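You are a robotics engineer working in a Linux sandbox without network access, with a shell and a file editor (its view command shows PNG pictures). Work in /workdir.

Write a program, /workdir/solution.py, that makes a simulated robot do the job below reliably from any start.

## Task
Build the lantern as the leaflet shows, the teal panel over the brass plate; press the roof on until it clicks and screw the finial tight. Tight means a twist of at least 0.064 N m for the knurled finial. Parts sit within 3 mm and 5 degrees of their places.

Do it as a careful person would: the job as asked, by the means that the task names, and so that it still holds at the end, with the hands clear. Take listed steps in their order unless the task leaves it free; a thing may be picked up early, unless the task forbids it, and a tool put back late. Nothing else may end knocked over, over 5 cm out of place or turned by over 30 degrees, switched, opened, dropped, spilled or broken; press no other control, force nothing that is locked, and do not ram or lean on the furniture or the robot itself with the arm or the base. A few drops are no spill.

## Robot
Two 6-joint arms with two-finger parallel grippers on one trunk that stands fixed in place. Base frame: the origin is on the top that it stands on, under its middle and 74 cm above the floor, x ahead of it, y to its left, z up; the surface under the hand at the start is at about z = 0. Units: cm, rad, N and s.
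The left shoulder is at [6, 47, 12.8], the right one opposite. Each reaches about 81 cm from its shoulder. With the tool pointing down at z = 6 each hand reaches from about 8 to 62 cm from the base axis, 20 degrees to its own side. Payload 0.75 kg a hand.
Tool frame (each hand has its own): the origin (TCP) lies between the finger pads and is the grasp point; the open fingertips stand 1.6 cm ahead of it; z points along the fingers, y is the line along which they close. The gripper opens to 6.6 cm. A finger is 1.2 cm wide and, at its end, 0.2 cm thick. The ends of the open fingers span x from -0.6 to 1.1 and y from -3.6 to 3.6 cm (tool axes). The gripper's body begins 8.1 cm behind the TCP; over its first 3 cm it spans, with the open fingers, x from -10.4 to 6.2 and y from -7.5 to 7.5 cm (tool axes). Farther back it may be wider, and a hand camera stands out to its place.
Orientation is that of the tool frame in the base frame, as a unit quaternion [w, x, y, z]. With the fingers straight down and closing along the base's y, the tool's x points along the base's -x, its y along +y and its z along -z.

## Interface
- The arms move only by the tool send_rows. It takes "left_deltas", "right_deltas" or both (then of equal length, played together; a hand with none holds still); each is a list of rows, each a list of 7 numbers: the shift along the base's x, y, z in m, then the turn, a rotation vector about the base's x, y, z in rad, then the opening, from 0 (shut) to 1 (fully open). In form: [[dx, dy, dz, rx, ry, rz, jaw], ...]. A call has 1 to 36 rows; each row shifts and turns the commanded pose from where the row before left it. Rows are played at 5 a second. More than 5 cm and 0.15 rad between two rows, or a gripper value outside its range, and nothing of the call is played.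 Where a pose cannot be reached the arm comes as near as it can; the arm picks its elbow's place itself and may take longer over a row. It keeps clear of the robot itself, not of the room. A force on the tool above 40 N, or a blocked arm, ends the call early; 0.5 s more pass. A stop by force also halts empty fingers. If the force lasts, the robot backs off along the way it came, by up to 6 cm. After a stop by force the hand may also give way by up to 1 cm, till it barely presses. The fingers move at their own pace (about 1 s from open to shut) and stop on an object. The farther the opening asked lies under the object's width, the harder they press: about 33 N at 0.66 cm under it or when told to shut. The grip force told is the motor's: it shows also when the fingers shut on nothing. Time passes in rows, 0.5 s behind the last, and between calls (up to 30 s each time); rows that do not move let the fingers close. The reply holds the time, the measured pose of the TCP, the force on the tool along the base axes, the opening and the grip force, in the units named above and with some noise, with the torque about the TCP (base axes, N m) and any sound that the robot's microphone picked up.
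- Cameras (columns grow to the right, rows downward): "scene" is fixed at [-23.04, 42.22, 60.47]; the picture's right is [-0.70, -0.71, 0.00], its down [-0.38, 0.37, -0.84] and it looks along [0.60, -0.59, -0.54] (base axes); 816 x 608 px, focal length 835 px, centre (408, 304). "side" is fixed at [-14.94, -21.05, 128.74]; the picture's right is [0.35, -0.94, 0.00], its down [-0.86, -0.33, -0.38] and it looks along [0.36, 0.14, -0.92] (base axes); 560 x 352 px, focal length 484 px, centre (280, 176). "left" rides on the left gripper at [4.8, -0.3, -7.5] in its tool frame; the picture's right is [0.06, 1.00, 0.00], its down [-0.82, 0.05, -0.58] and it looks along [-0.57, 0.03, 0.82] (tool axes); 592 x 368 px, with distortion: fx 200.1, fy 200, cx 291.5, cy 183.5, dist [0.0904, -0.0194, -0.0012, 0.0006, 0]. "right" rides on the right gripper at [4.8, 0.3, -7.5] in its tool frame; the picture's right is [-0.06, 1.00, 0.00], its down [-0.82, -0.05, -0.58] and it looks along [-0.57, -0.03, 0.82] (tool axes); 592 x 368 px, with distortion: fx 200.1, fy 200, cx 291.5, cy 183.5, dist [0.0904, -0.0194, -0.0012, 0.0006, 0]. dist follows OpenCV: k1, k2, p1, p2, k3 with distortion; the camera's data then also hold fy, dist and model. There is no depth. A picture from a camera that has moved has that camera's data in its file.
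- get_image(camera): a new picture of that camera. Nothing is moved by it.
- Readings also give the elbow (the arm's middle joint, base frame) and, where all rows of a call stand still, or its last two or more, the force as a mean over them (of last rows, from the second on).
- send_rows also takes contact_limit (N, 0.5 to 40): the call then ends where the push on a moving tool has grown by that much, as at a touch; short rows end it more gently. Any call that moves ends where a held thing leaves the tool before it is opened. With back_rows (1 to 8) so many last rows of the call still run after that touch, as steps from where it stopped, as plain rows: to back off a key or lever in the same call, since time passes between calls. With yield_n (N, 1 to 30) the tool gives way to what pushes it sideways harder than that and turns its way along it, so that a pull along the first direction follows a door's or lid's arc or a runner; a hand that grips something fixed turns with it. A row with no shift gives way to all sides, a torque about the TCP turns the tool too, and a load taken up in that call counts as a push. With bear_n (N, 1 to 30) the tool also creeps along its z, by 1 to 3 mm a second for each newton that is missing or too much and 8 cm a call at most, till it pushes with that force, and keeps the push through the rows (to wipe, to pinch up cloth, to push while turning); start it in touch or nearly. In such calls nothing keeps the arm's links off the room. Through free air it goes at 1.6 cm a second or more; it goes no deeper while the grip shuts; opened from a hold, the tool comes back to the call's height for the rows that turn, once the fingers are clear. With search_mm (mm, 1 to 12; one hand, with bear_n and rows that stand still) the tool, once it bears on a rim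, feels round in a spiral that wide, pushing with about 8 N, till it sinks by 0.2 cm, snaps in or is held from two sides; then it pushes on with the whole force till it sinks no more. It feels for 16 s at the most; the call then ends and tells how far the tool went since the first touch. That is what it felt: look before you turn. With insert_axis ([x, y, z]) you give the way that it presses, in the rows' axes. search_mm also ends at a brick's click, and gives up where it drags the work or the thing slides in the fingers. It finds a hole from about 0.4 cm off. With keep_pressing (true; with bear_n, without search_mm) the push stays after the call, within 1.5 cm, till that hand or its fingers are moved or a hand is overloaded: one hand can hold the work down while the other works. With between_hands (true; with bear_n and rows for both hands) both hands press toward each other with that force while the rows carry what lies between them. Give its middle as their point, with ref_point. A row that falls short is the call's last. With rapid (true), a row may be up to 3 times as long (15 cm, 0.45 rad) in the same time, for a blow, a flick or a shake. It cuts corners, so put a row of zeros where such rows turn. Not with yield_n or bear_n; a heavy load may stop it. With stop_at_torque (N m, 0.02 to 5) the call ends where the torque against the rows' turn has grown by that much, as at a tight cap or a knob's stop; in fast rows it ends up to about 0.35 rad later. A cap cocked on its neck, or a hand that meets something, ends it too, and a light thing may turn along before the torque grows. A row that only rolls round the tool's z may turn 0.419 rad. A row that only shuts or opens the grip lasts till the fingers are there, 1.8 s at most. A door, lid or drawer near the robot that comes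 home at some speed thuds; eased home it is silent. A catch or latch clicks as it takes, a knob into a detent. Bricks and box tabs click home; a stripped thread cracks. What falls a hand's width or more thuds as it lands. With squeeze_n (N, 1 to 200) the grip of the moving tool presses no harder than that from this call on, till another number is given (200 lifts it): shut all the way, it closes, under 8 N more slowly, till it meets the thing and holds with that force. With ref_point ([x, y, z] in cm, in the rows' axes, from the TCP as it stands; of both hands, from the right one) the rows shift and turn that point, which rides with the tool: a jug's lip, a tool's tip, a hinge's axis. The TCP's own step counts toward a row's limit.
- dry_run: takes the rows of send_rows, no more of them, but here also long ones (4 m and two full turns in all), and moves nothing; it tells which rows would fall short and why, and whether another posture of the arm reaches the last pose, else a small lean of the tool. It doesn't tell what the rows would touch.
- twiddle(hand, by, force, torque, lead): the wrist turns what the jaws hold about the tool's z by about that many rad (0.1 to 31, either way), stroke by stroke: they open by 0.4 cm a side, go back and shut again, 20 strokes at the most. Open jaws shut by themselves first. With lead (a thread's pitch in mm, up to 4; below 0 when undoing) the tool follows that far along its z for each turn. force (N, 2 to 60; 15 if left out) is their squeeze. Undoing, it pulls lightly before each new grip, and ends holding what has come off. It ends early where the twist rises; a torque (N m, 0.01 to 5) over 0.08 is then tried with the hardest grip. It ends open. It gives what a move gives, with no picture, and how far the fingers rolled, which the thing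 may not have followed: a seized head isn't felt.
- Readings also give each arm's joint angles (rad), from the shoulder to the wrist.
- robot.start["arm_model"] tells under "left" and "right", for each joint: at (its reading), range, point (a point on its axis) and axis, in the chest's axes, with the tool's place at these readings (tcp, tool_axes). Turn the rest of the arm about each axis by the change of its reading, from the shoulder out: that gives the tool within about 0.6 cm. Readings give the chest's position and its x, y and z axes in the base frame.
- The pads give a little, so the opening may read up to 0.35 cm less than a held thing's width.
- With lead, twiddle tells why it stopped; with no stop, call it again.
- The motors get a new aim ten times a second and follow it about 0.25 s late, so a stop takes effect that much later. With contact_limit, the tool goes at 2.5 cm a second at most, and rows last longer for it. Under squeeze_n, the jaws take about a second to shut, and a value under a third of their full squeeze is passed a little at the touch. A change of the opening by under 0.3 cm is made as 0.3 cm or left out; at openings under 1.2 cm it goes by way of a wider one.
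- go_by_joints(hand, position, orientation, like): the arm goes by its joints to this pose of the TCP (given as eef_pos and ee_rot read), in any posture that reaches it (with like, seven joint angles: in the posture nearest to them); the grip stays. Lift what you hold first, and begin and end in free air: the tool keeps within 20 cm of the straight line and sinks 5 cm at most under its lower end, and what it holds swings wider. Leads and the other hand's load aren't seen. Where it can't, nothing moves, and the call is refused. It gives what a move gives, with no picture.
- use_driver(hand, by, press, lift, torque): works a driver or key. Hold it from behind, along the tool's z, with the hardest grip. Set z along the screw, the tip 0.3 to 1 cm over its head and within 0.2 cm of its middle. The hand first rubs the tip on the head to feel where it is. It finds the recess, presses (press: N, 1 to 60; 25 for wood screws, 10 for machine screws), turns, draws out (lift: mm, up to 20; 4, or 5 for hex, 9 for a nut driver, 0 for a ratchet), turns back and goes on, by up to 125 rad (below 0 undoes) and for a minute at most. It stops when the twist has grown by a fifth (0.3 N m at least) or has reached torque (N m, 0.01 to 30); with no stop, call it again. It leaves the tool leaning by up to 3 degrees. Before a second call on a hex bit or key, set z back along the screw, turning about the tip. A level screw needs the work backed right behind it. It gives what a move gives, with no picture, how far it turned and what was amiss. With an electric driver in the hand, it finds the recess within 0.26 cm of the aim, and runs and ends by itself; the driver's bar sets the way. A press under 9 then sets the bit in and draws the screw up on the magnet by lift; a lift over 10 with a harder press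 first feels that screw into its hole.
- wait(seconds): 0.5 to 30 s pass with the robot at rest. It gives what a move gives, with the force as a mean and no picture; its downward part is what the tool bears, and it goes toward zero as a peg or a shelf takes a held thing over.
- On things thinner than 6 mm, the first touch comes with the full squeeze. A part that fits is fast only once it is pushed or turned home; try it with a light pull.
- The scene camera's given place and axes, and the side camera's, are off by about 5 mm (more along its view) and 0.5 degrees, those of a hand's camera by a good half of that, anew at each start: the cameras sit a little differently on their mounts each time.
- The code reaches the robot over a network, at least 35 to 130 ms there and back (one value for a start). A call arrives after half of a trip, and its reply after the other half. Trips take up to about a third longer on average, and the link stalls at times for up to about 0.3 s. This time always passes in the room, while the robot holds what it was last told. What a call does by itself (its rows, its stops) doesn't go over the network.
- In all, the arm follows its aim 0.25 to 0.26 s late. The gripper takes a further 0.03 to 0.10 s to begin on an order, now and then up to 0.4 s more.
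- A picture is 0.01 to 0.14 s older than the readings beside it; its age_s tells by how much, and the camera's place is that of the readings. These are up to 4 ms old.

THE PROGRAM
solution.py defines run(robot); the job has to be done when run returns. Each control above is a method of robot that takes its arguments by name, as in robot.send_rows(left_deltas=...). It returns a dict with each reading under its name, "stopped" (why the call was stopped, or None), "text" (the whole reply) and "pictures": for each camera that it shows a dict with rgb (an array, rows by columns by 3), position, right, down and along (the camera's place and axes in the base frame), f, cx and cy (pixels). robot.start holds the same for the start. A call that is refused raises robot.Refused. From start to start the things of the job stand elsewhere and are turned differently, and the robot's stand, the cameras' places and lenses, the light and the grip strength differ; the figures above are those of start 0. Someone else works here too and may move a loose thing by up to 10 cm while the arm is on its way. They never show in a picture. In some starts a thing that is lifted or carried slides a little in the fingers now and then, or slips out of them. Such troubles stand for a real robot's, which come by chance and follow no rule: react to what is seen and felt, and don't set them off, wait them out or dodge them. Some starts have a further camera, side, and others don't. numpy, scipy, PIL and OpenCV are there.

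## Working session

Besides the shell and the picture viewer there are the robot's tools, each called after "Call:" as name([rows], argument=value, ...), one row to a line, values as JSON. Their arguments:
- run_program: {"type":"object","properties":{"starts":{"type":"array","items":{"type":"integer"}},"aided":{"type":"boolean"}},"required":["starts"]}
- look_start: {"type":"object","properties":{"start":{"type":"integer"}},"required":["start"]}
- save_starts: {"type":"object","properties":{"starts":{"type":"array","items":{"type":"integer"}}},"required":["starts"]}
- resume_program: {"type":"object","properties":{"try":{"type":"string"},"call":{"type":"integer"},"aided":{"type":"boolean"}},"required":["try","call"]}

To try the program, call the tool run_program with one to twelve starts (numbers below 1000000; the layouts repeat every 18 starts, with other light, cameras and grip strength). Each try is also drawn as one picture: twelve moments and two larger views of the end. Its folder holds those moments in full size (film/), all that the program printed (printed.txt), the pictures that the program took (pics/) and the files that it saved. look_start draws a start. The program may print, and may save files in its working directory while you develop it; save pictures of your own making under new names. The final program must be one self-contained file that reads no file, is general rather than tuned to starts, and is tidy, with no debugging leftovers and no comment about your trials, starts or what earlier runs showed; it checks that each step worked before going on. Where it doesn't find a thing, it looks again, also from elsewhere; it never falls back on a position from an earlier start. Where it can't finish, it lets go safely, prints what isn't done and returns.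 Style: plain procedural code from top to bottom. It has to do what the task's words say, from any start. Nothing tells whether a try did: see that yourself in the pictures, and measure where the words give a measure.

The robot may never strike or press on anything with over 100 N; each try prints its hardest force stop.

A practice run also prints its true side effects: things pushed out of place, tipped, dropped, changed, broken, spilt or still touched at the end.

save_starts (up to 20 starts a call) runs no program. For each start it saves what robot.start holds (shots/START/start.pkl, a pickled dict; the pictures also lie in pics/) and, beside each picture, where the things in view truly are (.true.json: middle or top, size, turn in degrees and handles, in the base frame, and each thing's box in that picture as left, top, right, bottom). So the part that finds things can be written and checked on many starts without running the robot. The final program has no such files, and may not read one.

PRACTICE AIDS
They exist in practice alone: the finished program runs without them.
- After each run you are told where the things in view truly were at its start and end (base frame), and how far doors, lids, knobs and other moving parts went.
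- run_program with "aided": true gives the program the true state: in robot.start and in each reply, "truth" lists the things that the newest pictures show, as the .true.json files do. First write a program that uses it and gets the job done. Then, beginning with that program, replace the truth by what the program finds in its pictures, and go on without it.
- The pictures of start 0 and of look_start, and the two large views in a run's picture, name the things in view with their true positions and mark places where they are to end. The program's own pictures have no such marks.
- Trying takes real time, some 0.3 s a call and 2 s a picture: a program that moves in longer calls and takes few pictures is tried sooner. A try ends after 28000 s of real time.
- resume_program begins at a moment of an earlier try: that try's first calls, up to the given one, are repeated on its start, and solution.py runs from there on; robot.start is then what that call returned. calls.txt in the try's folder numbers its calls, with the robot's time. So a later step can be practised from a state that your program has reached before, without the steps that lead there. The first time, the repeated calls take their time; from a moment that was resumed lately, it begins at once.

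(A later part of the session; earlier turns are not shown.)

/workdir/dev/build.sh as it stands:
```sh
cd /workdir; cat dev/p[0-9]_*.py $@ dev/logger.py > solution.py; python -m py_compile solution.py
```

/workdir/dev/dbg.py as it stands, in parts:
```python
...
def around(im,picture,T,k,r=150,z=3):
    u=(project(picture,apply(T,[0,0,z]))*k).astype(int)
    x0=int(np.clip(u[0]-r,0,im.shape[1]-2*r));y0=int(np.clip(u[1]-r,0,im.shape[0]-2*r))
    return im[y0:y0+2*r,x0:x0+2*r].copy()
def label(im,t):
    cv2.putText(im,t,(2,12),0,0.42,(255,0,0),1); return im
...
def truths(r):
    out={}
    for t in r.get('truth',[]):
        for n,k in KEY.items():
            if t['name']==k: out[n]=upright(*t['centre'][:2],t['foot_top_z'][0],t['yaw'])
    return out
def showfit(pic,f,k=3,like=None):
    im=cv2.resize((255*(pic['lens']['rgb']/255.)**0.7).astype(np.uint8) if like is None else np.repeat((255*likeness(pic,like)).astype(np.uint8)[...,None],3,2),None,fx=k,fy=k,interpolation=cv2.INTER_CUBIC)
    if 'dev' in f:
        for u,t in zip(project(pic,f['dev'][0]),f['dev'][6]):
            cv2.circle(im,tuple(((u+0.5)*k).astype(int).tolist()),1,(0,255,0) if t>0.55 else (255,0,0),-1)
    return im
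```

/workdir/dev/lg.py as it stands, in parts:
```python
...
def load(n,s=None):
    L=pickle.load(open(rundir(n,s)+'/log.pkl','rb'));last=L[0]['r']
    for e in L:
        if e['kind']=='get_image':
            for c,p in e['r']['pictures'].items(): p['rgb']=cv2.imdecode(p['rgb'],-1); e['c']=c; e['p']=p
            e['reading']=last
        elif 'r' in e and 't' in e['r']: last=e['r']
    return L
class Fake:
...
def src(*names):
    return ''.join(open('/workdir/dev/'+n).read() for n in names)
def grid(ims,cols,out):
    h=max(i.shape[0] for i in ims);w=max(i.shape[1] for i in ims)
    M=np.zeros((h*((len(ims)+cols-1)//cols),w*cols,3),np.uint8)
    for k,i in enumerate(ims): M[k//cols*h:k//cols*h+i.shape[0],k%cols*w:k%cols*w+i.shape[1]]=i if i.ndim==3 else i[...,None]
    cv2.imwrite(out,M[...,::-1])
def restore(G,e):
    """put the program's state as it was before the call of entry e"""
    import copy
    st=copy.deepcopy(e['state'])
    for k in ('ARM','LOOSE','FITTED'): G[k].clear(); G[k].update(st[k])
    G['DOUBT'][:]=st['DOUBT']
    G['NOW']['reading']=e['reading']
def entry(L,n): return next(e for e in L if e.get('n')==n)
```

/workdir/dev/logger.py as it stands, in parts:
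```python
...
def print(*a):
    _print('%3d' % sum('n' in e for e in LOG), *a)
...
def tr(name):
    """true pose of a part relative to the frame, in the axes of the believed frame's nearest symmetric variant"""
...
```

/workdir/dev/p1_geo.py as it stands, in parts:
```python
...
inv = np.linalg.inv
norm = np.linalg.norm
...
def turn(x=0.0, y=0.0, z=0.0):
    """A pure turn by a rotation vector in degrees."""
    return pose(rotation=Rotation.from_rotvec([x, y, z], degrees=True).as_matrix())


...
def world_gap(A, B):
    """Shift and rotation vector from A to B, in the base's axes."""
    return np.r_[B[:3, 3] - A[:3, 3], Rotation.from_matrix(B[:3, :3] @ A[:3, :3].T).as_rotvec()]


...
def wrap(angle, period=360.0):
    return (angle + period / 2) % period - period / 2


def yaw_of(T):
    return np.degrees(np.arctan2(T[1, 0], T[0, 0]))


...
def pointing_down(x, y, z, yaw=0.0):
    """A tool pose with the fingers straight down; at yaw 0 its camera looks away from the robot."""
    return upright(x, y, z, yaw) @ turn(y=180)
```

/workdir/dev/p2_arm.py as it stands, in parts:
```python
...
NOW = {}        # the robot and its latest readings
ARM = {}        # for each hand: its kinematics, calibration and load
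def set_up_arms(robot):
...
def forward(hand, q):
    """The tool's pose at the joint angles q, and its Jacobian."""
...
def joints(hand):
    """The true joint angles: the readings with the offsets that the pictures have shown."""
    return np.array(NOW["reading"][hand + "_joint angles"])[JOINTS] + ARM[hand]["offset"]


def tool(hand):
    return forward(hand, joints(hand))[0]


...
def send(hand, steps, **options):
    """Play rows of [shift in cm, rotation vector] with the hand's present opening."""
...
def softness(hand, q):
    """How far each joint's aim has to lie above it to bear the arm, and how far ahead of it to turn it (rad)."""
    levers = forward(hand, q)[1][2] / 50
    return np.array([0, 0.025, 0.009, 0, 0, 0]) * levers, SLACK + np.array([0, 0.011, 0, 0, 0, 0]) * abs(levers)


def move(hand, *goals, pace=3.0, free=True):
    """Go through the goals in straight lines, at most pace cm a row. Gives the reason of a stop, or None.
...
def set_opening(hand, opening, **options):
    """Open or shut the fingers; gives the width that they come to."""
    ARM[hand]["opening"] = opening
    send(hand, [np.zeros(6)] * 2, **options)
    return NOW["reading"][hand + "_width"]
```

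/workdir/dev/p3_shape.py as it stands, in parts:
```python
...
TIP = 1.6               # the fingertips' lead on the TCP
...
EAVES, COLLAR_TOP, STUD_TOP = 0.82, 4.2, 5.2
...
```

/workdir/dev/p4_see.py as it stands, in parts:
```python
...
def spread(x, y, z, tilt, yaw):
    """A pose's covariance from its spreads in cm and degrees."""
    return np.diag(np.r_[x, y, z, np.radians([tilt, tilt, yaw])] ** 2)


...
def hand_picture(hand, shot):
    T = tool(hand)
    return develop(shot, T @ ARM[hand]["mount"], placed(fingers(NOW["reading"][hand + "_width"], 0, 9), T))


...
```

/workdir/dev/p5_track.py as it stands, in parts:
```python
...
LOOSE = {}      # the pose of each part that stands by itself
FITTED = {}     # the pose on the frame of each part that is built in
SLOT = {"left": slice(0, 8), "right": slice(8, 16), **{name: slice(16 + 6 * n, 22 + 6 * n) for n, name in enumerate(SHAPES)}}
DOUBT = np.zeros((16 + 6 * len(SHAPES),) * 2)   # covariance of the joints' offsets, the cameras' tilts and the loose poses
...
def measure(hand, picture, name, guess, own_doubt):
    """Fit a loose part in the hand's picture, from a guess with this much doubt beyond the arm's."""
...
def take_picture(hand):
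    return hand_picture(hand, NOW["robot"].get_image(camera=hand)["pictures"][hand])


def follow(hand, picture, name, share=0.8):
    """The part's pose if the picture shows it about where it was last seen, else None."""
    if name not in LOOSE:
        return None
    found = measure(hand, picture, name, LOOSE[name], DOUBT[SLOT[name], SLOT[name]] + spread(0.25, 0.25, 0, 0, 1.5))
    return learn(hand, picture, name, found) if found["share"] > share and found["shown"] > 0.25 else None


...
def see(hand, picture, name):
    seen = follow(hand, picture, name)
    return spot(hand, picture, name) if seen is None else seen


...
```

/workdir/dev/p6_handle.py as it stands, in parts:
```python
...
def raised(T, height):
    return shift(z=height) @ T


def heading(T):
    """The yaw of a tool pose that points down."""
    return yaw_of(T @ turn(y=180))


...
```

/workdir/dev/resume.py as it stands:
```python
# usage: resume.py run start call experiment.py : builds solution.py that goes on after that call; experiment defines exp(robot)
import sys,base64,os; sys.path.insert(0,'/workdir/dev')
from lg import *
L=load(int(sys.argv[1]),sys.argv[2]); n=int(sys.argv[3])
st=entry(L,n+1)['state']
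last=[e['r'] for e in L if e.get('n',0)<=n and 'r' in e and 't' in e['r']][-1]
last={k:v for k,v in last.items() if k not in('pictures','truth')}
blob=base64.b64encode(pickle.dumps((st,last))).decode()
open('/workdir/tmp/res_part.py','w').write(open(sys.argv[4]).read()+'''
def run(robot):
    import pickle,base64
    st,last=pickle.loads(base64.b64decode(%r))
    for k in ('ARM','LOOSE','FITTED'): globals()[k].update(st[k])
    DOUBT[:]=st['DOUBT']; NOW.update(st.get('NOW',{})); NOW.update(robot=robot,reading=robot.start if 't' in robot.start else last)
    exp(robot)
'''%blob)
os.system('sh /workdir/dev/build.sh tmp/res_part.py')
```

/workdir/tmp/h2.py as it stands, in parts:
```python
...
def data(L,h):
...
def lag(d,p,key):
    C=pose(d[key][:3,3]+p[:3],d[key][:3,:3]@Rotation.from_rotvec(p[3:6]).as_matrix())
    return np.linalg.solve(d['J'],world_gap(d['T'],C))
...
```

Call:
resume_program(try="014_start3", call=234, aided=true)

```text
start 3: the program ran to its end; ended at 386 s after 19 calls; force stops 0; side effects: lan finial is still touched; picture: runs/016_start3/film.png
truly, at the start (base frame, cm): lantern frame middle [32.4, 1.4, 4.8], turned 88.0 degrees; teal lantern panel middle [37.1, 24.1, 4.5], turned -92.0 degrees; pink lantern panel middle [26.8, 24.5, 4.5], turned -92.0 degrees; brown lantern panel middle [41.8, 23.9, 4.5], turned -92.0 degrees; gold lantern panel middle [31.8, 24.3, 4.5], turned -92.0 degrees; battery candle middle [30.0, -17.1, 3.9], turned -91.0 degrees; lantern roof middle [39.9, -24.3, 3.2], turned -91.0 degrees; knurled finial middle [29.3, -26.1, 2.1], turned -91.0 degrees; panel tray middle [34.5, 24.2, 0.9], turned -92.0 degrees; lantern tray middle [35.4, -23.2, 0.6], turned -91.0 degrees; fretwork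 lantern leaflet middle [61.1, 14.3, 13.3], turned -91.0 degrees; pink t-shirt middle [31.5, 60.7, 2.2], its own corners (two of the hem, then the upper outer ends) [[33.8, 55.6, 0.3], [30.9, 61.1, 0.2], [37.7, 63.9, 0.1], [20.0, 56.3, 0.2]], the middle of its top edge [28.0, 65.2, 0.2], 22% lying open
truly, at the end (base frame, cm): lantern frame middle [18.1, 1.6, 5.0], turned 54.0 degrees; teal lantern panel middle [20.8, -0.4, 5.9], turned 54.0 degrees; pink lantern panel middle [20.0, 4.4, 5.8], turned -36.0 degrees; brown lantern panel middle [15.2, 3.6, 5.7], turned 54.0 degrees; lantern roof middle [17.8, 1.6, 11.8], turned -36.0 degrees; knurled finial middle [17.6, 1.6, 15.5], turned -126.0 degrees; panel tray middle [34.5, 24.2, 0.9], turned -92.0 degrees; lantern tray middle [35.4, -23.2, 0.6], turned -91.0 degrees; pink t-shirt middle [31.5, 60.7, 2.2], its own corners (two of the hem, then the upper outer ends) [[33.8, 55.6, 0.3], [30.9, 61.1, 0.2], [37.7, 63.9, 0.1], [20.0, 56.3, 0.2]], the middle of its top edge [28.0, 65.2, 0.2], 22% lying open; fretwork lantern leaflet middle [61.1, 14.3, 13.3], turned -91.0 degrees
  0 [-3.05  3.05]
  1 start tool [ 0.16 -0.06 15.92] F [1.5, 3.9, 0.3] M 0.0 w 2.09 q6 0.375 T(-0.08 -0.06) z14.1 y5 t0 F[19.5, 1.3] 50 t0
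  3 bear tool [ 0.2  -0.04 15.68] F [3.8, 13.7, 11.3] M -0.03 w 2.09 q6 0.375 T(0.01 0.14) z13.9 y5 t0 F[19.6, 1.2] 50 t0
  5 roll tool [ 0.1  -0.09 15.7 ] F [2.8, 8.1, 13.3] M 0.03 w 2.09 q6 2.569 T(0.22 0.05) z13.9 y-30 t1 F[19.6, 1.3] 50 t1
  7 open tool [ 0.13 -0.07 15.61] F [2.5, 4.2, 4.8] M 0.02 w 3.19 q6 2.573 T(0.00 0.00) z13.9 y-30 t0 F[19.5, 1.3] 50 t0
  9 back tool [-0.04  0.16 14.99] F [-0.5, 0.2, -0.2] M -0.03 w 3.19 q6 -2.494 T(0.00 0.00) z13.9 y-30 t0 F[19.5, 1.3] 50 t0
 12 roll tool [ 0.24  0.32 14.87] F [-0.9, -1.5, 2.6] M 0.03 w 1.92 q6 2.492 T(0.00 -0.00) z13.8 y41 t0 F[19.5, 1.6] 45 t0
 14 open tool [ 0.2   0.3  14.86] F [-1.7, -2.9, 1.0] M 0.02 w 3.24 q6 2.501 T(0.07 0.07) z13.8 y41 t0 F[19.5, 1.6] 45 t0
 16 back tool [ 0.02  0.12 14.48] F [-4.4, -14.5, -3.8] M -0.03 w 3.24 q6 -2.508 T(-0.06 0.08) z13.8 y41 t0 F[18.8, 1.5] 54 t0
 18    [call 18 send_rows stopped: stopped in row 6 (right hand): the held thing left the tool; the commanded pose is now the measured one]
 18    [call 18: stopped in row 6 (right hand): the held thing left the tool; the commanded pose is now the measured one]
 19 roll tool [ 0.31 -0.03 14.03] F [-1.3, -8.2, -3.7] M -0.04 w 0.0 q6 -1.847 T(-0.29 0.40) z13.9 y0 t2 F[18.1, 1.6] 54 t2
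 19 real 33 s, cpu 1 s
```

```bash
cd /workdir
cat tmp/h2.py; cat tmp/h4.py | head -40
```

```text
import sys; sys.path.insert(0,'dev')
from lg import *
from scipy.optimize import least_squares
exec(src('p1_geo.py','p2_arm.py'))
def rp(r,h):
    w,x,y,z=r[h+'_ee_rot']; return pose(r[h+'_eef_pos'],Rotation.from_quat([x,y,z,w]).as_matrix())
def data(L,h):
    S=L[0]['r']; set_up_arms(Fake(S))
    C=rp(S,h); prev=np.array(S[h+'_joint angles'])[JOINTS]; D=[]
    for e in L:
        if e['kind']!='send_rows': continue
        rows=e['args'].get(h+'_deltas')
        if not rows: continue
        q=np.array(e['r'][h+'_joint angles'])[JOINTS]; A=[C]
        for r in rows:
            C=pose(C[:3,3]+100*np.array(r[:3]),Rotation.from_rotvec(r[3:6]).as_matrix()@C[:3,:3]); A.append(C)
        if abs(np.array(rows)[:,:6]).max()>0 and len(rows)>2:
            T=rp(e['r'],h); J=forward(h,q)[1]
            s=np.sign(np.round(np.linalg.solve(J,world_gap(A[-1],A[-2])),4))
            D.append(dict(n=e['n'],w=e['where'][-3],q=q,dq=q-prev,T=T,J=J,C=A[-1],Lead=A[-2],s=s,F=e['r'][h+'_contact_force'],load=e['state']['ARM'][h]['load']))
        prev=q
    return D
def lag(d,p,key):
    C=pose(d[key][:3,3]+p[:3],d[key][:3,:3]@Rotation.from_rotvec(p[3:6]).as_matrix())
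    return np.linalg.solve(d['J'],world_gap(d['T'],C))
if __name__=='__main__':
    L=load(int(sys.argv[1]),sys.argv[2]); h=sys.argv[3]; D=data(L,h)
    print('start rot',L[0]['r'][h+'_ee_rot'],L[0]['r'][h+'_eef_pos'])
    res=lambda p:np.concatenate([(lag(d,p,'Lead')-p[6:12]*d['s']-p[12:18])*(abs(d['dq'])>0.01)*1000 for d in D]+[p[12:18]*300])
    p=least_squares(res,np.zeros(18),loss='soft_l1',f_scale=2,x_scale=np.r_[1,1,1,[.01]*15]).x
    print('D',p[:3],p[3:6]*1000,'slack',p[6:12]*1000,'sag',p[12:]*1000)
    f=lambda v:' '.join('%5.0f'%x for x in 1000*v)
    for d in D[:int(sys.argv[4])]:
        print('%3d %-7s dq %s | aim %s | lead %s'%(d['n'],d['w'][:7],f(d['dq']),f(lag(d,p,'C')),f(lag(d,p,'Lead'))))
import sys; sys.path.insert(0,'tmp')
from h2 import *
R={j:[] for j in range(6)}; KK=[]
for n,s in [a.split(':') for a in sys.argv[1:]]:
  L=load(int(n),s); set_up_arms(Fake(L[0]['r'])); last=L[0]['r']; pd={'left':np.zeros(6),'right':np.zeros(6)}
  for e in L:
    if e['kind']!='send_rows': 
        if 'r' in e and 't' in e['r']: last=e['r']
        continue
    h='left' if 'left_deltas' in e['args'] else 'right'; rows=np.array(e['args'][h+'_deltas'])
    q0=np.array(last[h+'_joint angles'])[JOINTS]; q1=np.array(e['r'][h+'_joint angles'])[JOINTS]
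    if 'move' in e['where'] and len(rows)>2:
        J=forward(h,q1)[1]; tot=rows[:,:6].sum(0)*[100,100,100,1,1,1]; lead=-np.linalg.solve(J,rows[-1,:6]*[100,100,100,1,1,1])
        s_=np.sign(np.round(lead,4))
        if norm(tot[:3])<1.5 and norm(tot[3:])<0.05 and ('hover' in e['where'] or 'settle' in e['where'] or 'line_up' in e['where']):
            plan=np.linalg.solve(forward(h,(q0+q1)/2)[1],tot)+e['state']['ARM'][h]['lag']
            for j in range(6): R[j].append((plan[j]*1000,(q1-q0)[j]*1000,s_[j],pd[h][j],lead[j]*1000,h=='left'))
        pd[h]=np.where(s_!=0,s_,pd[h])
    last=e['r']
for j in range(6):
    A=np.array(R[j]); s=A[:,2]; err=(A[:,1]-A[:,0])*s
    out=''
    for nm,m in (('same',(s!=0)&(s==A[:,3])),('rev',(s!=0)&(s!=A[:,3]))):
        for hn,hm in (('L',A[:,5]==1),('R',A[:,5]==0)):
            out+=' %s%s n%d %.1f+-%.1f |'%(nm,hn,(m&hm).sum(),err[m&hm].mean(),err[m&hm].std())
    m=s==0; print(j,out,'still n%d dq rms %.1f'%(m.sum(),np.sqrt((A[m,1]**2).mean())))
if len(sys.argv)==2:
  for j in (1,2): print(np.array(R[j])[:,:4].T.round(0).astype(int))
```

```bash
cd /workdir; cat > tmp/h5.py <<'E'
import sys; sys.path.insert(0,'tmp')
from h2 import *
# is the force reading = K (aim - q)?  joint torques from wrench against lag
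for n,s,h in [(14,3,'right'),(14,3,'left'),(12,7,'left'),(14,1,'right'),(14,1,'left')]:
    L=load(n,s); D=data(L,h)
    D=[d for d in D if d['n']<160]
    E={e.get('n'):e for e in L}
    tau=np.array([(d['J']*np.c_[[.01,.01,.01,1,1,1]]).T@np.r_[d['F'],E[d['n']]['r'][h+'_moment']] for d in D])
    lev=np.array([d['J'][2]/50 for d in D])
    def model(p):
        lg=np.array([lag(d,p,'C') for d in D])
        return (lg+tau*p[6:12]/1000-p[12:18]*lev/1000)*1000
    p=least_squares(lambda p:np.r_[model(p).ravel(),p[:3]*1,p[3:6]*100],np.zeros(18),loss='soft_l1',f_scale=1).x
    r=model(p); lg=np.array([lag(d,p,'C') for d in D])*1000
    print(n,s,h,len(D),'D',p[:3],p[3:6]*1000); print('  mrad/Nm',p[6:12],'sag',p[12:]); print('  res',r.std(0),'lag sd',(lg-p[12:]*lev).std(0),'tau sd',tau.std(0))
E
python tmp/h5.py
```

```text
14 3 right 16 D [-0.09 -0.1   0.84] [-16.11 -12.2   -2.26]
  mrad/Nm [ 0.19 -1.77  0.7  -6.15  0.91 40.56] sag [-1567268.09       19.18        7.9       177.85      230.62   600279.44]
  res [1.86 3.72 3.45 1.86 4.24 2.71] lag sd [1.88 3.91 3.48 1.98 4.43 3.  ] tau sd [0.23 0.69 1.47 0.11 0.79 0.03]
14 3 left 70 D [-0.15  0.05  0.64] [  9.49 -13.1   -1.22]
  mrad/Nm [ 6.16  0.69  0.98  5.93  0.04 13.93] sag [4203.69   22.93   12.62    7.83  -41.35 4996.12]
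  res [2.83 5.99 4.04 1.92 3.35 4.03] lag sd [3.61 6.33 4.41 2.18 3.36 4.02] tau sd [0.35 1.25 1.82 0.18 0.93 0.03]
12 7 left 70 D [-0.06  0.06  0.63] [ 10.32 -12.35   0.16]
  mrad/Nm [ 0.2   0.03  0.61  3.96  0.73 12.5 ] sag [11594.15    24.28    10.15     4.25    10.78 14822.78]
  res [1.65 3.51 2.94 1.93 2.52 2.59] lag sd [1.65 3.51 3.08 1.99 2.59 2.63] tau sd [0.31 1.03 1.67 0.14 0.94 0.03]
14 1 right 22 D [-0.12 -0.23  0.83] [-18.57 -12.33   1.58]
  mrad/Nm [ 2.76  0.39  1.08 -0.17 -1.25 -2.06] sag [-1286294.77       24.44        5.78        5.81      685.64   292119.05]
  res [1.96 3.75 3.33 2.27 3.47 2.8 ] lag sd [2.24 3.73 3.96 2.27 3.51 2.8 ] tau sd [0.32 1.11 1.99 0.16 1.01 0.03]
14 1 left 15 D [ 0.   -0.    0.75] [ 12.79 -12.25  -1.78]
  mrad/Nm [1.47 1.65 0.71 4.25 0.5  3.03] sag [  88005.15      23.78      11.67      64.05     -40.67 -115766.82]
  res [1.06 6.67 4.11 2.3  3.03 2.13] lag sd [1.1  7.35 4.13 2.51 3.17 2.13] tau sd [0.21 1.38 2.41 0.15 1.24 0.02]
```

```bash
cd /workdir; cat > tmp/exp.py <<'E'
def st(tag, hand='right'):
    take_picture(hand)
    r = NOW["reading"]
    print(tag, 'tool', (inv(LOOSE["frame"]) @ tool(hand))[:3, 3].round(2), 'F', r[hand + "_contact_force"], 'M', r[hand + "_moment"][2], 'w', r[hand + "_width"], 'q6', r[hand + "_joint angles"][6], tr('finial'))
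def roll(hand, angle, push=0.0, **options):
    arm = ARM[hand]
    q = joints(hand)
    axis = forward(hand, q - arm["offset"] + softness(hand, q)[0] + arm["lag"])[0][:3, 2]
    n = int(abs(angle) / 0.145) + 1
    return send(hand, [np.r_[0, 0, -push, 0, 0, 0]] + [np.r_[0, 0, 0, axis * angle / n]] * n + [np.r_[0, 0, push, 0, 0, 0]], **options)
def exp(robot):
    hand = 'right'
    st('start')
    roll(hand, 2.2, 0.5)
    st('roll')
    FITTED["finial"] = raised(FITTED["roof"], COLLAR_TOP + 0.6)
    ARM[hand]["load"] = None
    for i in range(9):
        set_opening(hand, 3.6)
        roll(hand, -2.4 - NOW["reading"][hand + "_joint angles"][6])
        for k in range(3):
            frame = follow(hand, take_picture(hand), "frame")
            goal = pointing_down(*frame[:2, 3], frame[2, 3] + 13.9 + 0.15 + TIP, heading(tool(hand)))
            e = world_gap(tool(hand), goal)
            if norm(e[:2]) < 0.1 and abs(e[2]) < 0.15: break
            move(hand, goal)
        st('back %d' % k)
        set_opening(hand, 0)
        s = roll(hand, 4.8, 0.5, stop_at_torque=0.1)
        st('roll')
        if s: break
E
python dev/resume.py 14 3 234 tmp/exp.py
```

```text
(no output)
```

Call:
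resume_program(try="014_start3", call=234, aided=true)

```text
start 3: the program ran to its end; ended at 453 s after 55 calls; force stops 0; side effects: none; picture: runs/017_start3/film.png
truly, at the start (base frame, cm): lantern frame middle [32.4, 1.4, 4.8], turned 88.0 degrees; teal lantern panel middle [37.1, 24.1, 4.5], turned -92.0 degrees; pink lantern panel middle [26.8, 24.5, 4.5], turned -92.0 degrees; brown lantern panel middle [41.8, 23.9, 4.5], turned -92.0 degrees; gold lantern panel middle [31.8, 24.3, 4.5], turned -92.0 degrees; battery candle middle [30.0, -17.1, 3.9], turned -91.0 degrees; lantern roof middle [39.9, -24.3, 3.2], turned -91.0 degrees; knurled finial middle [29.3, -26.1, 2.1], turned -91.0 degrees; panel tray middle [34.5, 24.2, 0.9], turned -92.0 degrees; lantern tray middle [35.4, -23.2, 0.6], turned -91.0 degrees; fretwork lantern leaflet middle [61.1, 14.3, 13.3], turned -91.0 degrees; pink t-shirt middle [31.5, 60.7, 2.2], its own corners (two of the hem, then the upper outer ends) [[33.8, 55.6, 0.3], [30.9, 61.1, 0.2], [37.7, 63.9, 0.1], [20.0, 56.3, 0.2]], the middle of its top edge [28.0, 65.2, 0.2], 22% lying open
truly, at the end (base frame, cm): lantern frame middle [18.7, 0.8, 4.8], turned 25.0 degrees; pink lantern panel middle [21.8, 2.3, 5.6], turned -65.0 degrees; brown lantern panel middle [17.2, 3.9, 5.6], turned 25.0 degrees; lantern roof middle [18.7, 0.9, 11.6], turned -65.0 degrees; knurled finial middle [18.7, 0.9, 15.1], turned 180.0 degrees; panel tray middle [34.5, 24.2, 0.9], turned -92.0 degrees; lantern tray middle [35.4, -23.2, 0.6], turned -91.0 degrees; pink t-shirt middle [31.5, 60.7, 2.2], its own corners (two of the hem, then the upper outer ends) [[33.8, 55.6, 0.3], [30.9, 61.1, 0.2],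 [37.7, 63.9, 0.1], [20.0, 56.3, 0.2]], the middle of its top edge [28.0, 65.2, 0.2], 22% lying open; fretwork lantern leaflet middle [61.1, 14.3, 13.3], turned -91.0 degrees
  1 start tool [ 0.16 -0.06 15.92] F [1.5, 3.9, 0.3] M 0.0 w 2.09 q6 0.375 T(-0.08 -0.06) z14.1 y5 t0 F[19.5, 1.3] 50 t0
  3 roll tool [ 0.01 -0.14 16.1 ] F [-4.7, -14.0, -8.1] M 0.03 w 2.09 q6 2.567 T(0.14 0.00) z14.3 y-25 t1 F[19.5, 1.4] 45 t1
 13 back 2 tool [-0.05 -0.03 15.4 ] F [-0.5, -2.1, -1.0] M -0.01 w 3.6 q6 -2.386 T(0.00 0.00) z13.9 y-25 t0 F[19.3, 1.4] 45 t0
 16 roll tool [-0.24 -0.14 15.53] F [-4.1, -16.5, -1.1] M 0.04 w 2.04 q6 2.407 T(0.07 0.07) z14.1 y-30 t0 F[19.2, 1.1] 44 t0
 25 back 2 tool [-0.1   0.04 15.51] F [-1.4, -5.5, -1.8] M -0.03 w 3.65 q6 -2.407 T(0.07 0.07) z13.8 y-31 t0 F[19.2, 1.1] 44 t0
 28 roll tool [-0.06 -0.17 15.53] F [-4.1, -16.2, -1.9] M 0.06 w 2.04 q6 2.388 T(0.21 0.08) z13.9 y-35 t1 F[19.1, 0.9] 43 t1
 37 back 2 tool [ 0.08 -0.04 15.96] F [0.0, 0.9, 1.5] M -0.01 w 3.62 q6 -2.396 T(-0.07 0.07) z13.7 y-36 t0 F[19.1, 0.9] 44 t0
 40 roll tool [-0.07  0.05 15.91] F [-2.7, -14.1, -1.0] M 0.03 w 2.04 q6 2.409 T(0.01 -0.14) z13.7 y-38 t1 F[18.9, 1.0] 42 t1
 49 back 2 tool [-0.05 -0.11 15.39] F [-2.3, -10.0, -4.7] M -0.01 w 3.55 q6 -2.405 T(0.07 0.07) z13.7 y-37 t0 F[18.8, 1.1] 42 t0
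 52 roll tool [-0.24 -0.21 15.42] F [-3.6, -15.5, -1.9] M 0.02 w 2.04 q6 2.4 T(0.08 0.18) z13.8 y-25 t0 F[18.7, 0.8] 25 t0
Traceback (most recent call last):
  File "solution.py", line 1036, in run
    _run(_Logged(robot))
    ~~~~^^^^^^^^^^^^^^^^
  File "solution.py", line 1001, in run
    exp(robot)
    ~~~^^^^^^^
  File "solution.py", line 986, in exp
    goal = pointing_down(*frame[:2, 3], frame[2, 3] + 13.9 + 0.15 + TIP, heading(tool(hand)))
                          ~~~~~^^^^^^^
TypeError: 'NoneType' object is not subscriptable
 55 real 75 s, cpu 5 s
```

```bash
cd /workdir; cat tmp/mont.py | head -30; ls runs/017_start3/pics | tail -4; ls runs/017_start3/film; python - <<'E'
import cv2,glob
a=cv2.imread(sorted(glob.glob('/workdir/runs/017_start3/film/*'))[-1]); print(a.shape)
b=cv2.imread(sorted(glob.glob('/workdir/runs/017_start3/pics/*.png'))[-1])
c=cv2.imread('/workdir/start0/pics/000_scene.png')
import numpy as np
A=cv2.resize(a[170:330,390:550],None,fx=3,fy=3,interpolation=cv2.INTER_CUBIC)
B=cv2.resize(b[70:230,210:370],None,fx=3,fy=3,interpolation=cv2.INTER_CUBIC)
cv2.imwrite('/workdir/tmp/a.png',np.hstack([A,B]))
E
```

```text
import sys
from PIL import Image, ImageDraw
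# usage: mont.py out cols scale files... (file may have :x0,y0,x1,y1 crop and :r for rot180)
o,cols,k=sys.argv[1],int(sys.argv[2]),float(sys.argv[3])
ims=[]
for f in sys.argv[4:]:
    p=f.split(':')
    im=Image.open(p[0]).convert('RGB')
    for q in p[1:]:
        if q=='r': im=im.rotate(180)
        elif q=='g': im=im.point(lambda v:int(255*(v/255)**0.6))
        else: im=im.crop(tuple(map(int,q.split(','))))
    im=im.resize((int(im.width*k),int(im.height*k)),Image.BICUBIC)
    ImageDraw.Draw(im).text((3,3),p[0].split('/')[-1],fill=(255,0,0))
    ims.append(im)
w=max(i.width for i in ims);h=max(i.height for i in ims)
M=Image.new('RGB',(w*cols,h*((len(ims)+cols-1)//cols)))
for i,im in enumerate(ims): M.paste(im,((i%cols)*w,(i//cols)*h))
M.save(o)
327_right.json
327_right.png
331_right.json
331_right.png
00_343s.png
01_362s.png
02_362s.png
03_382s.png
04_382s.png
05_406s.png
06_406s.png
07_429s.png
08_429s.png
09_453s.png
10_453s.png
11_453s.png
(400, 640, 3)
```

View /workdir/tmp/a.png

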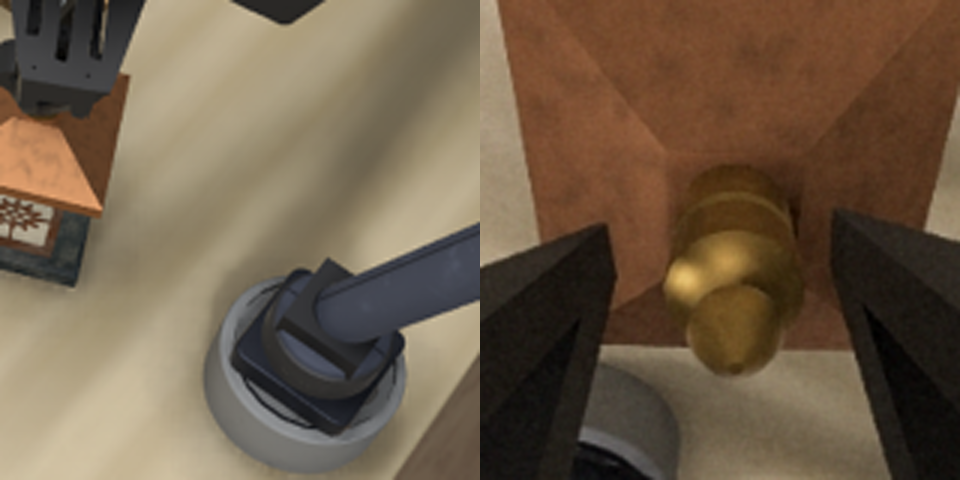

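```bash
cd /workdir; cat > tmp/exp.py <<'E'
def st(tag, hand='right'):
    take_picture(hand)
    r = NOW["reading"]
    print(tag, 'tool', (inv(LOOSE["frame"]) @ tool(hand))[:3, 3].round(2), 'F', r[hand + "_contact_force"], 'M', r[hand + "_moment"][2], 'w', r[hand + "_width"], 'q6', r[hand + "_joint angles"][6], tr('finial'))
def roll(hand, angle, **options):
    arm = ARM[hand]
    q = joints(hand)
    axis = forward(hand, q - arm["offset"] + softness(hand, q)[0] + arm["lag"])[0][:3, 2]
    n = int(abs(angle) / 0.145) + 1
    return send(hand, [np.r_[0, 0, 0, axis * angle / n]] * n + [np.zeros(6)] * 2, **options)
def exp(robot):
    hand = 'right'
    roll(hand, 2.2, bear_n=5)
    st('roll')
    FITTED["finial"] = raised(FITTED["roof"], COLLAR_TOP + 0.6)
    ARM[hand]["load"] = None
    for i in range(11):
        set_opening(hand, 3.6)
        move(hand, raised(tool(hand), 1.2))
        z = tool(hand)[2, 3]
        roll(hand, -2.4 - NOW["reading"][hand + "_joint angles"][6])
        z2 = tool(hand)[2, 3]
        for k in range(4):
            frame = see(hand, take_picture(hand), "frame")
            goal = pointing_down(*frame[:2, 3], frame[2, 3] + 13.9 + 0.1 + TIP, heading(tool(hand)))
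            e = world_gap(tool(hand), goal)
            if norm(e[:2]) < 0.12 and abs(e[2]) < 0.2: break
            move(hand, goal)
        print('  back', k, round(z, 2), round(z2, 2), e[:3], tr('finial'))
        set_opening(hand, 0)
        s = roll(hand, 4.8, bear_n=5, stop_at_torque=0.1)
        st('roll')
        if s: break
E
python dev/resume.py 14 3 234 tmp/exp.py
```

```text
(no output)
```

Call:
resume_program(try="014_start3", call=234, aided=true)

```text
start 3: the program ran to its end; ended at 440 s after 50 calls; force stops 0; side effects: none; picture: runs/018_start3/film.png
truly, at the start (base frame, cm): lantern frame middle [32.4, 1.4, 4.8], turned 88.0 degrees; teal lantern panel middle [37.1, 24.1, 4.5], turned -92.0 degrees; pink lantern panel middle [26.8, 24.5, 4.5], turned -92.0 degrees; brown lantern panel middle [41.8, 23.9, 4.5], turned -92.0 degrees; gold lantern panel middle [31.8, 24.3, 4.5], turned -92.0 degrees; battery candle middle [30.0, -17.1, 3.9], turned -91.0 degrees; lantern roof middle [39.9, -24.3, 3.2], turned -91.0 degrees; knurled finial middle [29.3, -26.1, 2.1], turned -91.0 degrees; panel tray middle [34.5, 24.2, 0.9], turned -92.0 degrees; lantern tray middle [35.4, -23.2, 0.6], turned -91.0 degrees; fretwork lantern leaflet middle [61.1, 14.3, 13.3], turned -91.0 degrees; pink t-shirt middle [31.5, 60.7, 2.2], its own corners (two of the hem, then the upper outer ends) [[33.8, 55.6, 0.3], [30.9, 61.1, 0.2], [37.7, 63.9, 0.1], [20.0, 56.3, 0.2]], the middle of its top edge [28.0, 65.2, 0.2], 22% lying open
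truly, at the end (base frame, cm): lantern frame middle [19.5, 1.3, 4.8], turned 29.0 degrees; pink lantern panel middle [22.5, 3.0, 5.6], turned -61.0 degrees; brown lantern panel middle [17.9, 4.4, 5.6], turned 29.0 degrees; lantern roof middle [19.5, 1.4, 11.6], turned -61.0 degrees; knurled finial middle [19.5, 1.4, 15.2], turned 90.0 degrees; panel tray middle [34.5, 24.2, 0.9], turned -92.0 degrees; lantern tray middle [35.4, -23.2, 0.6], turned -91.0 degrees; pink t-shirt middle [31.5, 60.7, 2.2], its own corners (two of the hem, then the upper outer ends) [[33.8, 55.6, 0.3], [30.9, 61.1, 0.2], [37.7, 63.9, 0.1], [20.0, 56.3, 0.2]], the middle of its top edge [28.0, 65.2, 0.2], 22% lying open; fretwork lantern leaflet middle [61.1, 14.3, 13.3], turned -91.0 degrees
  2 roll tool [ 0.08 -0.11 15.7 ] F [2.0, 5.6, 15.0] M 0.01 w 2.09 q6 2.573 T(0.15 0.13) z13.9 y-28 t1 F[19.6, 1.3] 48 t1
 14   back 3 16.43 15.75 [ 0.01 -0.14  0.  ] T(-0.00 0.00) z13.9 y-29 t0 F[19.5, 1.3] 48 t0
 17 roll tool [ 0.   -0.17 14.91] F [0.3, -1.6, 10.8] M 0.05 w 1.94 q6 2.395 T(-0.00 -0.00) z13.8 y-40 t0 F[19.5, 1.3] 42 t0
 27   back 3 15.29 14.29 [-0.07 -0.05  0.02] T(-0.00 -0.00) z13.8 y-40 t0 F[19.5, 1.3] 42 t0
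 30 roll tool [ 0.04  0.05 15.4 ] F [0.4, 7.2, 12.1] M 0.07 w 2.04 q6 2.393 T(0.07 0.08) z13.7 y-44 t0 F[19.5, 1.3] 41 t0
 41   back 3 15.87 15.39 [-0.03 -0.    0.5 ] T(0.07 0.08) z13.7 y-44 t0 F[19.5, 1.3] 41 t0
 44 roll tool [ 0.09 -0.05 15.1 ] F [-0.3, -0.6, 12.8] M 0.08 w 1.97 q6 2.395 T(0.05 0.09) z13.7 y-29 t0 F[19.5, 1.3] 29 t0
Traceback (most recent call last):
  File "solution.py", line 1038, in run
    _run(_Logged(robot))
    ~~~~^^^^^^^^^^^^^^^^
  File "solution.py", line 1003, in run
    exp(robot)
    ~~~^^^^^^^
  File "solution.py", line 988, in exp
    goal = pointing_down(*frame[:2, 3], frame[2, 3] + 13.9 + 0.1 + TIP, heading(tool(hand)))
                          ~~~~~^^^^^^^
TypeError: 'NoneType' object is not subscriptable
 50 real 67 s, cpu 7 s
```

```bash
cd /workdir; cat > tmp/exp.py <<'E'
def st(tag, hand='right'):
    take_picture(hand)
    r = NOW["reading"]
    print(tag, 'tool', (inv(LOOSE["frame"]) @ tool(hand))[:3, 3].round(2), 'F', r[hand + "_contact_force"], 'M', r[hand + "_moment"][2], 'w', r[hand + "_width"], 'q6', r[hand + "_joint angles"][6], tr('finial'))
def roll(hand, angle, rate, **options):
    arm = ARM[hand]
    q = joints(hand)
    axis = forward(hand, q - arm["offset"] + softness(hand, q)[0] + arm["lag"])[0][:3, 2]
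    n = int(abs(angle) / rate) + 1
    return send(hand, [np.r_[0, 0, 0, axis * angle / n]] * n + [np.zeros(6)] * 2, **options)
def exp(robot):
    hand = 'right'
    roll(hand, 2.2, 0.3, bear_n=4)
    st('roll')
    FITTED["finial"] = raised(FITTED["roof"], COLLAR_TOP + 0.6)
    ARM[hand]["load"] = None
    for i in range(11):
        set_opening(hand, 3.6)
        move(hand, raised(tool(hand), 1.5))
        z = tool(hand)[2, 3]
        roll(hand, -2.4 - NOW["reading"][hand + "_joint angles"][6], 0.4)
        z2 = tool(hand)[2, 3]
        for k in range(4):
            picture = take_picture(hand)
            old = LOOSE["frame"]
            for a in (0, -8, -16, -24, -32, -40, 40, 32, 24, 16, 8):
                LOOSE["frame"] = old @ turn(z=a)
                frame = follow(hand, picture, "frame")
                if frame is not None: break
            goal = pointing_down(*frame[:2, 3], frame[2, 3] + 14.35 - 0.07 * i + TIP, heading(tool(hand)))
            e = world_gap(tool(hand), goal)
            if norm(e[:2]) < 0.15 and abs(e[2]) < 0.2: break
            move(hand, goal)
        print('  back', k, round(z, 2), round(z2, 2), e[:3], tr('finial'))
        set_opening(hand, 0)
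        s = roll(hand, 4.8, 0.3, bear_n=4, stop_at_torque=0.08)
        st('roll')
        if s: break
E
python dev/resume.py 14 3 234 tmp/exp.py
```

```text
(no output)
```

Call:
resume_program(try="014_start3", call=234, aided=true)

```text
start 3: the program ran to its end; ended at 408 s after 47 calls; force stops 0; side effects: none; picture: runs/019_start3/film.png
truly, at the start (base frame, cm): lantern frame middle [32.4, 1.4, 4.8], turned 88.0 degrees; teal lantern panel middle [37.1, 24.1, 4.5], turned -92.0 degrees; pink lantern panel middle [26.8, 24.5, 4.5], turned -92.0 degrees; brown lantern panel middle [41.8, 23.9, 4.5], turned -92.0 degrees; gold lantern panel middle [31.8, 24.3, 4.5], turned -92.0 degrees; battery candle middle [30.0, -17.1, 3.9], turned -91.0 degrees; lantern roof middle [39.9, -24.3, 3.2], turned -91.0 degrees; knurled finial middle [29.3, -26.1, 2.1], turned -91.0 degrees; panel tray middle [34.5, 24.2, 0.9], turned -92.0 degrees; lantern tray middle [35.4, -23.2, 0.6], turned -91.0 degrees; fretwork lantern leaflet middle [61.1, 14.3, 13.3], turned -91.0 degrees; pink t-shirt middle [31.5, 60.7, 2.2], its own corners (two of the hem, then the upper outer ends) [[33.8, 55.6, 0.3], [30.9, 61.1, 0.2], [37.7, 63.9, 0.1], [20.0, 56.3, 0.2]], the middle of its top edge [28.0, 65.2, 0.2], 22% lying open
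truly, at the end (base frame, cm): lantern frame middle [19.6, 1.6, 4.8], turned 31.0 degrees; pink lantern panel middle [22.6, 3.4, 5.6], turned -59.0 degrees; brown lantern panel middle [17.9, 4.6, 5.6], turned 31.0 degrees; lantern roof middle [19.6, 1.7, 11.6], turned -59.0 degrees; knurled finial middle [19.6, 1.7, 15.2], turned 87.0 degrees; panel tray middle [34.5, 24.2, 0.9], turned -92.0 degrees; lantern tray middle [35.4, -23.2, 0.6], turned -91.0 degrees; pink t-shirt middle [31.5, 60.7, 2.2], its own corners (two of the hem, then the upper outer ends) [[33.8, 55.6, 0.3], [30.9, 61.1, 0.2], [37.7, 63.9, 0.1], [20.0, 56.3, 0.2]], the middle of its top edge [28.0, 65.2, 0.2], 22% lying open; fretwork lantern leaflet middle [61.1, 14.3, 13.3], turned -91.0 degrees
  2 roll tool [ 0.1  -0.15 15.74] F [2.3, 6.9, 7.8] M 0.01 w 2.09 q6 2.574 T(0.15 0.13) z13.9 y-29 t1 F[19.6, 1.3] 49 t1
 13   back 3 16.95 16.71 [-0.   0.2 -0.1] T(0.00 -0.00) z13.9 y-29 t0 F[19.5, 1.3] 49 t0
 16 roll tool [ 0.17  0.2  15.2 ] F [-0.6, 2.9, 4.4] M 0.04 w 1.97 q6 2.393 T(0.00 0.00) z13.8 y-41 t0 F[19.5, 1.5] 47 t0
 24   back 2 16.45 15.94 [-0.08 -0.02  0.04] T(0.00 0.00) z13.8 y-41 t0 F[19.5, 1.5] 47 t0
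 27 roll tool [ 0.1   0.11 15.75] F [2.1, 10.0, 14.7] M 0.04 w 2.04 q6 2.412 T(0.00 -0.00) z13.7 y-44 t0 F[19.5, 1.6] 45 t0
 38   back 3 16.63 15.68 [-0.15 -0.08 -0.22] T(0.00 -0.00) z13.7 y-43 t0 F[19.5, 1.6] 45 t0
 41 roll tool [ 0.09 -0.16 15.51] F [-0.5, -1.6, 3.3] M 0.06 w 2.04 q6 2.391 T(0.05 0.09) z13.7 y-34 t0 F[19.6, 1.6] 31 t0
Traceback (most recent call last):
  File "solution.py", line 1043, in run
    _run(_Logged(robot))
    ~~~~^^^^^^^^^^^^^^^^
  File "solution.py", line 1008, in run
    exp(robot)
    ~~~^^^^^^^
  File "solution.py", line 993, in exp
    goal = pointing_down(*frame[:2, 3], frame[2, 3] + 14.35 - 0.07 * i + TIP, heading(tool(hand)))
                          ~~~~~^^^^^^^
TypeError: 'NoneType' object is not subscriptable
 47 real 40 s, cpu 7 s
```

```bash
cd /workdir; cat tmp/g3.py; cat dev/dbg.py | head -50
```

```text
# usage: g3.py run start calls... : frame fit and load overlay
import sys; sys.path.insert(0,'dev')
from lg import *
exec(src('p1_geo.py','p2_arm.py','p3_shape.py','p4_see.py','p5_track.py','dbg.py'))
L=load(int(sys.argv[1]),sys.argv[2])
set_up_arms(Fake(L[0]['r']))
ims=[]
for n in map(int,sys.argv[3:]):
    e=entry(L,n); restore(globals(),e); h=e['c']
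    pic=hand_picture(h,e['p'])
    if ARM[h]['load']: print('load',see_load(h,pic),ARM[h]['grip'][:3,3])
    f=measure(h,pic,'frame',LOOSE['frame'],DOUBT[SLOT['frame'],SLOT['frame']]+spread(.25,.25,0,0,1.5))
    print(n,round(f['share'],2),round(f['shown'],2),f['pose'][:3,3],LOOSE['frame'][:3,3],np.degrees(ARM[h]['offset']))
    im=showfit(pic,f,3)
    if ARM[h]['load']: draw(pic,placed(SHAPES[ARM[h]['load']],tool(h)@ARM[h]['grip']),[],3,im=im,colour=(0,0,255))
    ims.append(label(around(im,pic,f['pose'],3,240,6),str(n)))
grid(ims,4,'tmp/a.png')
def draw(picture, solids, others=(), k=1, crop=None, colour=(0,255,0), im=None):
    if im is None: im=cv2.resize((255*(picture['lens']['rgb']/255.)**0.7).astype(np.uint8),None,fx=k,fy=k,interpolation=cv2.INTER_CUBIC)
    P=outline(picture,solids,list(others))[0]
    for u in project(picture,P) if len(P) else []:
        x,y=((u+0.5)*k).astype(int)
        if 0<=y<im.shape[0] and 0<=x<im.shape[1]: im[y,x]=colour
    return im
def around(im,picture,T,k,r=150,z=3):
    u=(project(picture,apply(T,[0,0,z]))*k).astype(int)
    x0=int(np.clip(u[0]-r,0,im.shape[1]-2*r));y0=int(np.clip(u[1]-r,0,im.shape[0]-2*r))
    return im[y0:y0+2*r,x0:x0+2*r].copy()
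def label(im,t):
    cv2.putText(im,t,(2,12),0,0.42,(255,0,0),1); return im
KEY=dict(frame='lantern frame',candle='battery candle',roof='lantern roof',finial='knurled finial',**{n:n+' lantern panel' for n in PANELS})
def truths(r):
    out={}
    for t in r.get('truth',[]):
        for n,k in KEY.items():
            if t['name']==k: out[n]=upright(*t['centre'][:2],t['foot_top_z'][0],t['yaw'])
    return out
def showfit(pic,f,k=3,like=None):
    im=cv2.resize((255*(pic['lens']['rgb']/255.)**0.7).astype(np.uint8) if like is None else np.repeat((255*likeness(pic,like)).astype(np.uint8)[...,None],3,2),None,fx=k,fy=k,interpolation=cv2.INTER_CUBIC)
    if 'dev' in f:
        for u,t in zip(project(pic,f['dev'][0]),f['dev'][6]):
            cv2.circle(im,tuple(((u+0.5)*k).astype(int).tolist()),1,(0,255,0) if t>0.55 else (255,0,0),-1)
    return im
```

```bash
cd /workdir; cat > tmp/g5.py <<'E'
import sys; sys.path.insert(0,'dev')
from lg import *
exec(src('p1_geo.py','p2_arm.py','p3_shape.py','p4_see.py','p5_track.py','dbg.py'))
L0=load(14,3); set_up_arms(Fake(L0[0]['r']))
L=load(19,3); ims=[]
for n in (7,36,47):
    e=entry(L,n); restore(globals(),e); h=e['c']
    pic=hand_picture(h,e['p']); T=truths(e['r'])['frame']
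    G=LOOSE['frame']@turn(z=wrap(yaw_of(T)-yaw_of(LOOSE['frame']),90))
    f=measure(h,pic,'frame',G,DOUBT[SLOT['frame'],SLOT['frame']]+spread(.25,.25,0,0,1.5))
    print(n,round(f['share'],2),round(f['shown'],2),f['pose'][:3,3],yaw_of(f['pose']),LOOSE['frame'][:3,3],tool(h)[:3,3])
    ims.append(label(around(showfit(pic,f,3),pic,f['pose'],3,270,13),str(n)))
grid(ims,3,'tmp/a.png')
E
python tmp/g5.py
```

```text
Traceback (most recent call last):
  File "/workdir/tmp/g5.py", line 7, in <module>
    e=entry(L,n); restore(globals(),e); h=e['c']
                  ~~~~~~~^^^^^^^^^^^^^
  File "/workdir/dev/lg.py", line 30, in restore
    G['NOW']['reading']=e['reading']
                        ~^^^^^^^^^^^
KeyError: 'reading'
```

View /workdir/tmp/a.png

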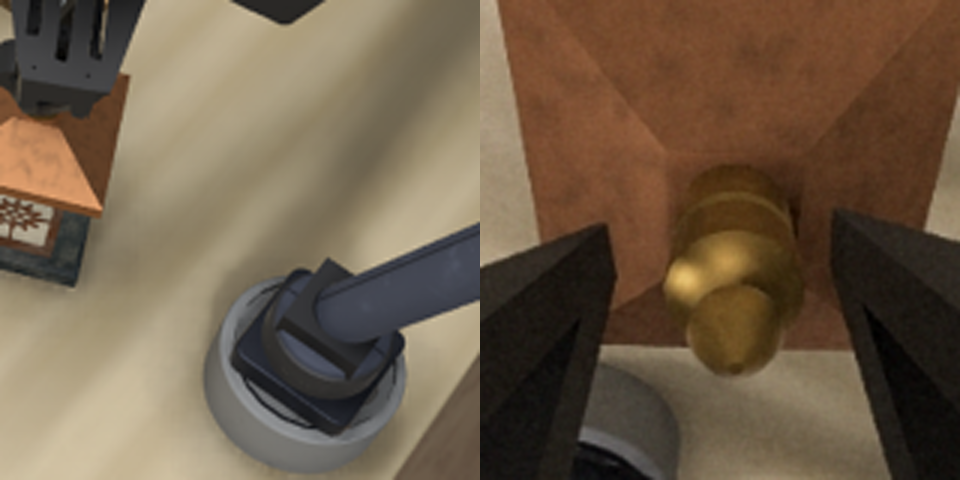

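```bash
cd /workdir; sed -i 's/^for n in (7,36,47):/for n in [[e["n"] for e in L if e["kind"]=="get_image"][k] for k in (2,-6,-1)]:/' tmp/g5.py; python tmp/g5.py; python - <<'E'
import sys; sys.path.insert(0,'dev')
from lg import *
for e in load(19,3):
    if e['kind']=='get_image':
        t=[t for t in e['r']['truth'] if 'finial' in t['name']][0]; print(e['n'],t['centre'][2],t['foot_top_z'],t['yaw'],end=' | ')
E
```

```text
8 0.99 0.78 [19.09  1.35 -0.03] 48.39769364674769 [19.05  1.4  -0.02] [19.18  1.23 15.87]
33 0.99 0.77 [19.03  1.79 -0.01] 44.59918189169146 [19.1   1.79 -0.  ] [19.1   1.78 16.1 ]
47 0.78 0.77 [19.22  1.89  0.02] 30.319657459372685 [19.22  1.84 -0.  ] [19.42  1.95 15.77]
2 15.5 [13.9, 17.1] -160.0 | 6 15.4 [13.9, 17.0] -160.0 | 8 15.4 [13.9, 17.0] -160.0 | 10 15.4 [13.9, 17.0] -160.0 | 12 15.4 [13.9, 17.0] -160.0 | 16 15.4 [13.8, 16.9] -84.0 | 20 15.4 [13.8, 16.9] -84.0 | 22 15.4 [13.8, 16.9] -84.0 | 24 15.4 [13.8, 16.9] -84.0 | 27 15.3 [13.7, 16.8] 1.0 | 31 15.3 [13.7, 16.8] 2.0 | 33 15.3 [13.7, 16.8] 2.0 | 35 15.3 [13.7, 16.8] 2.0 | 37 15.3 [13.7, 16.8] 2.0 | 41 15.2 [13.7, 16.8] 87.0 | 45 15.2 [13.7, 16.8] 87.0 | 47 15.2 [13.7, 16.8] 87.0 | 
```

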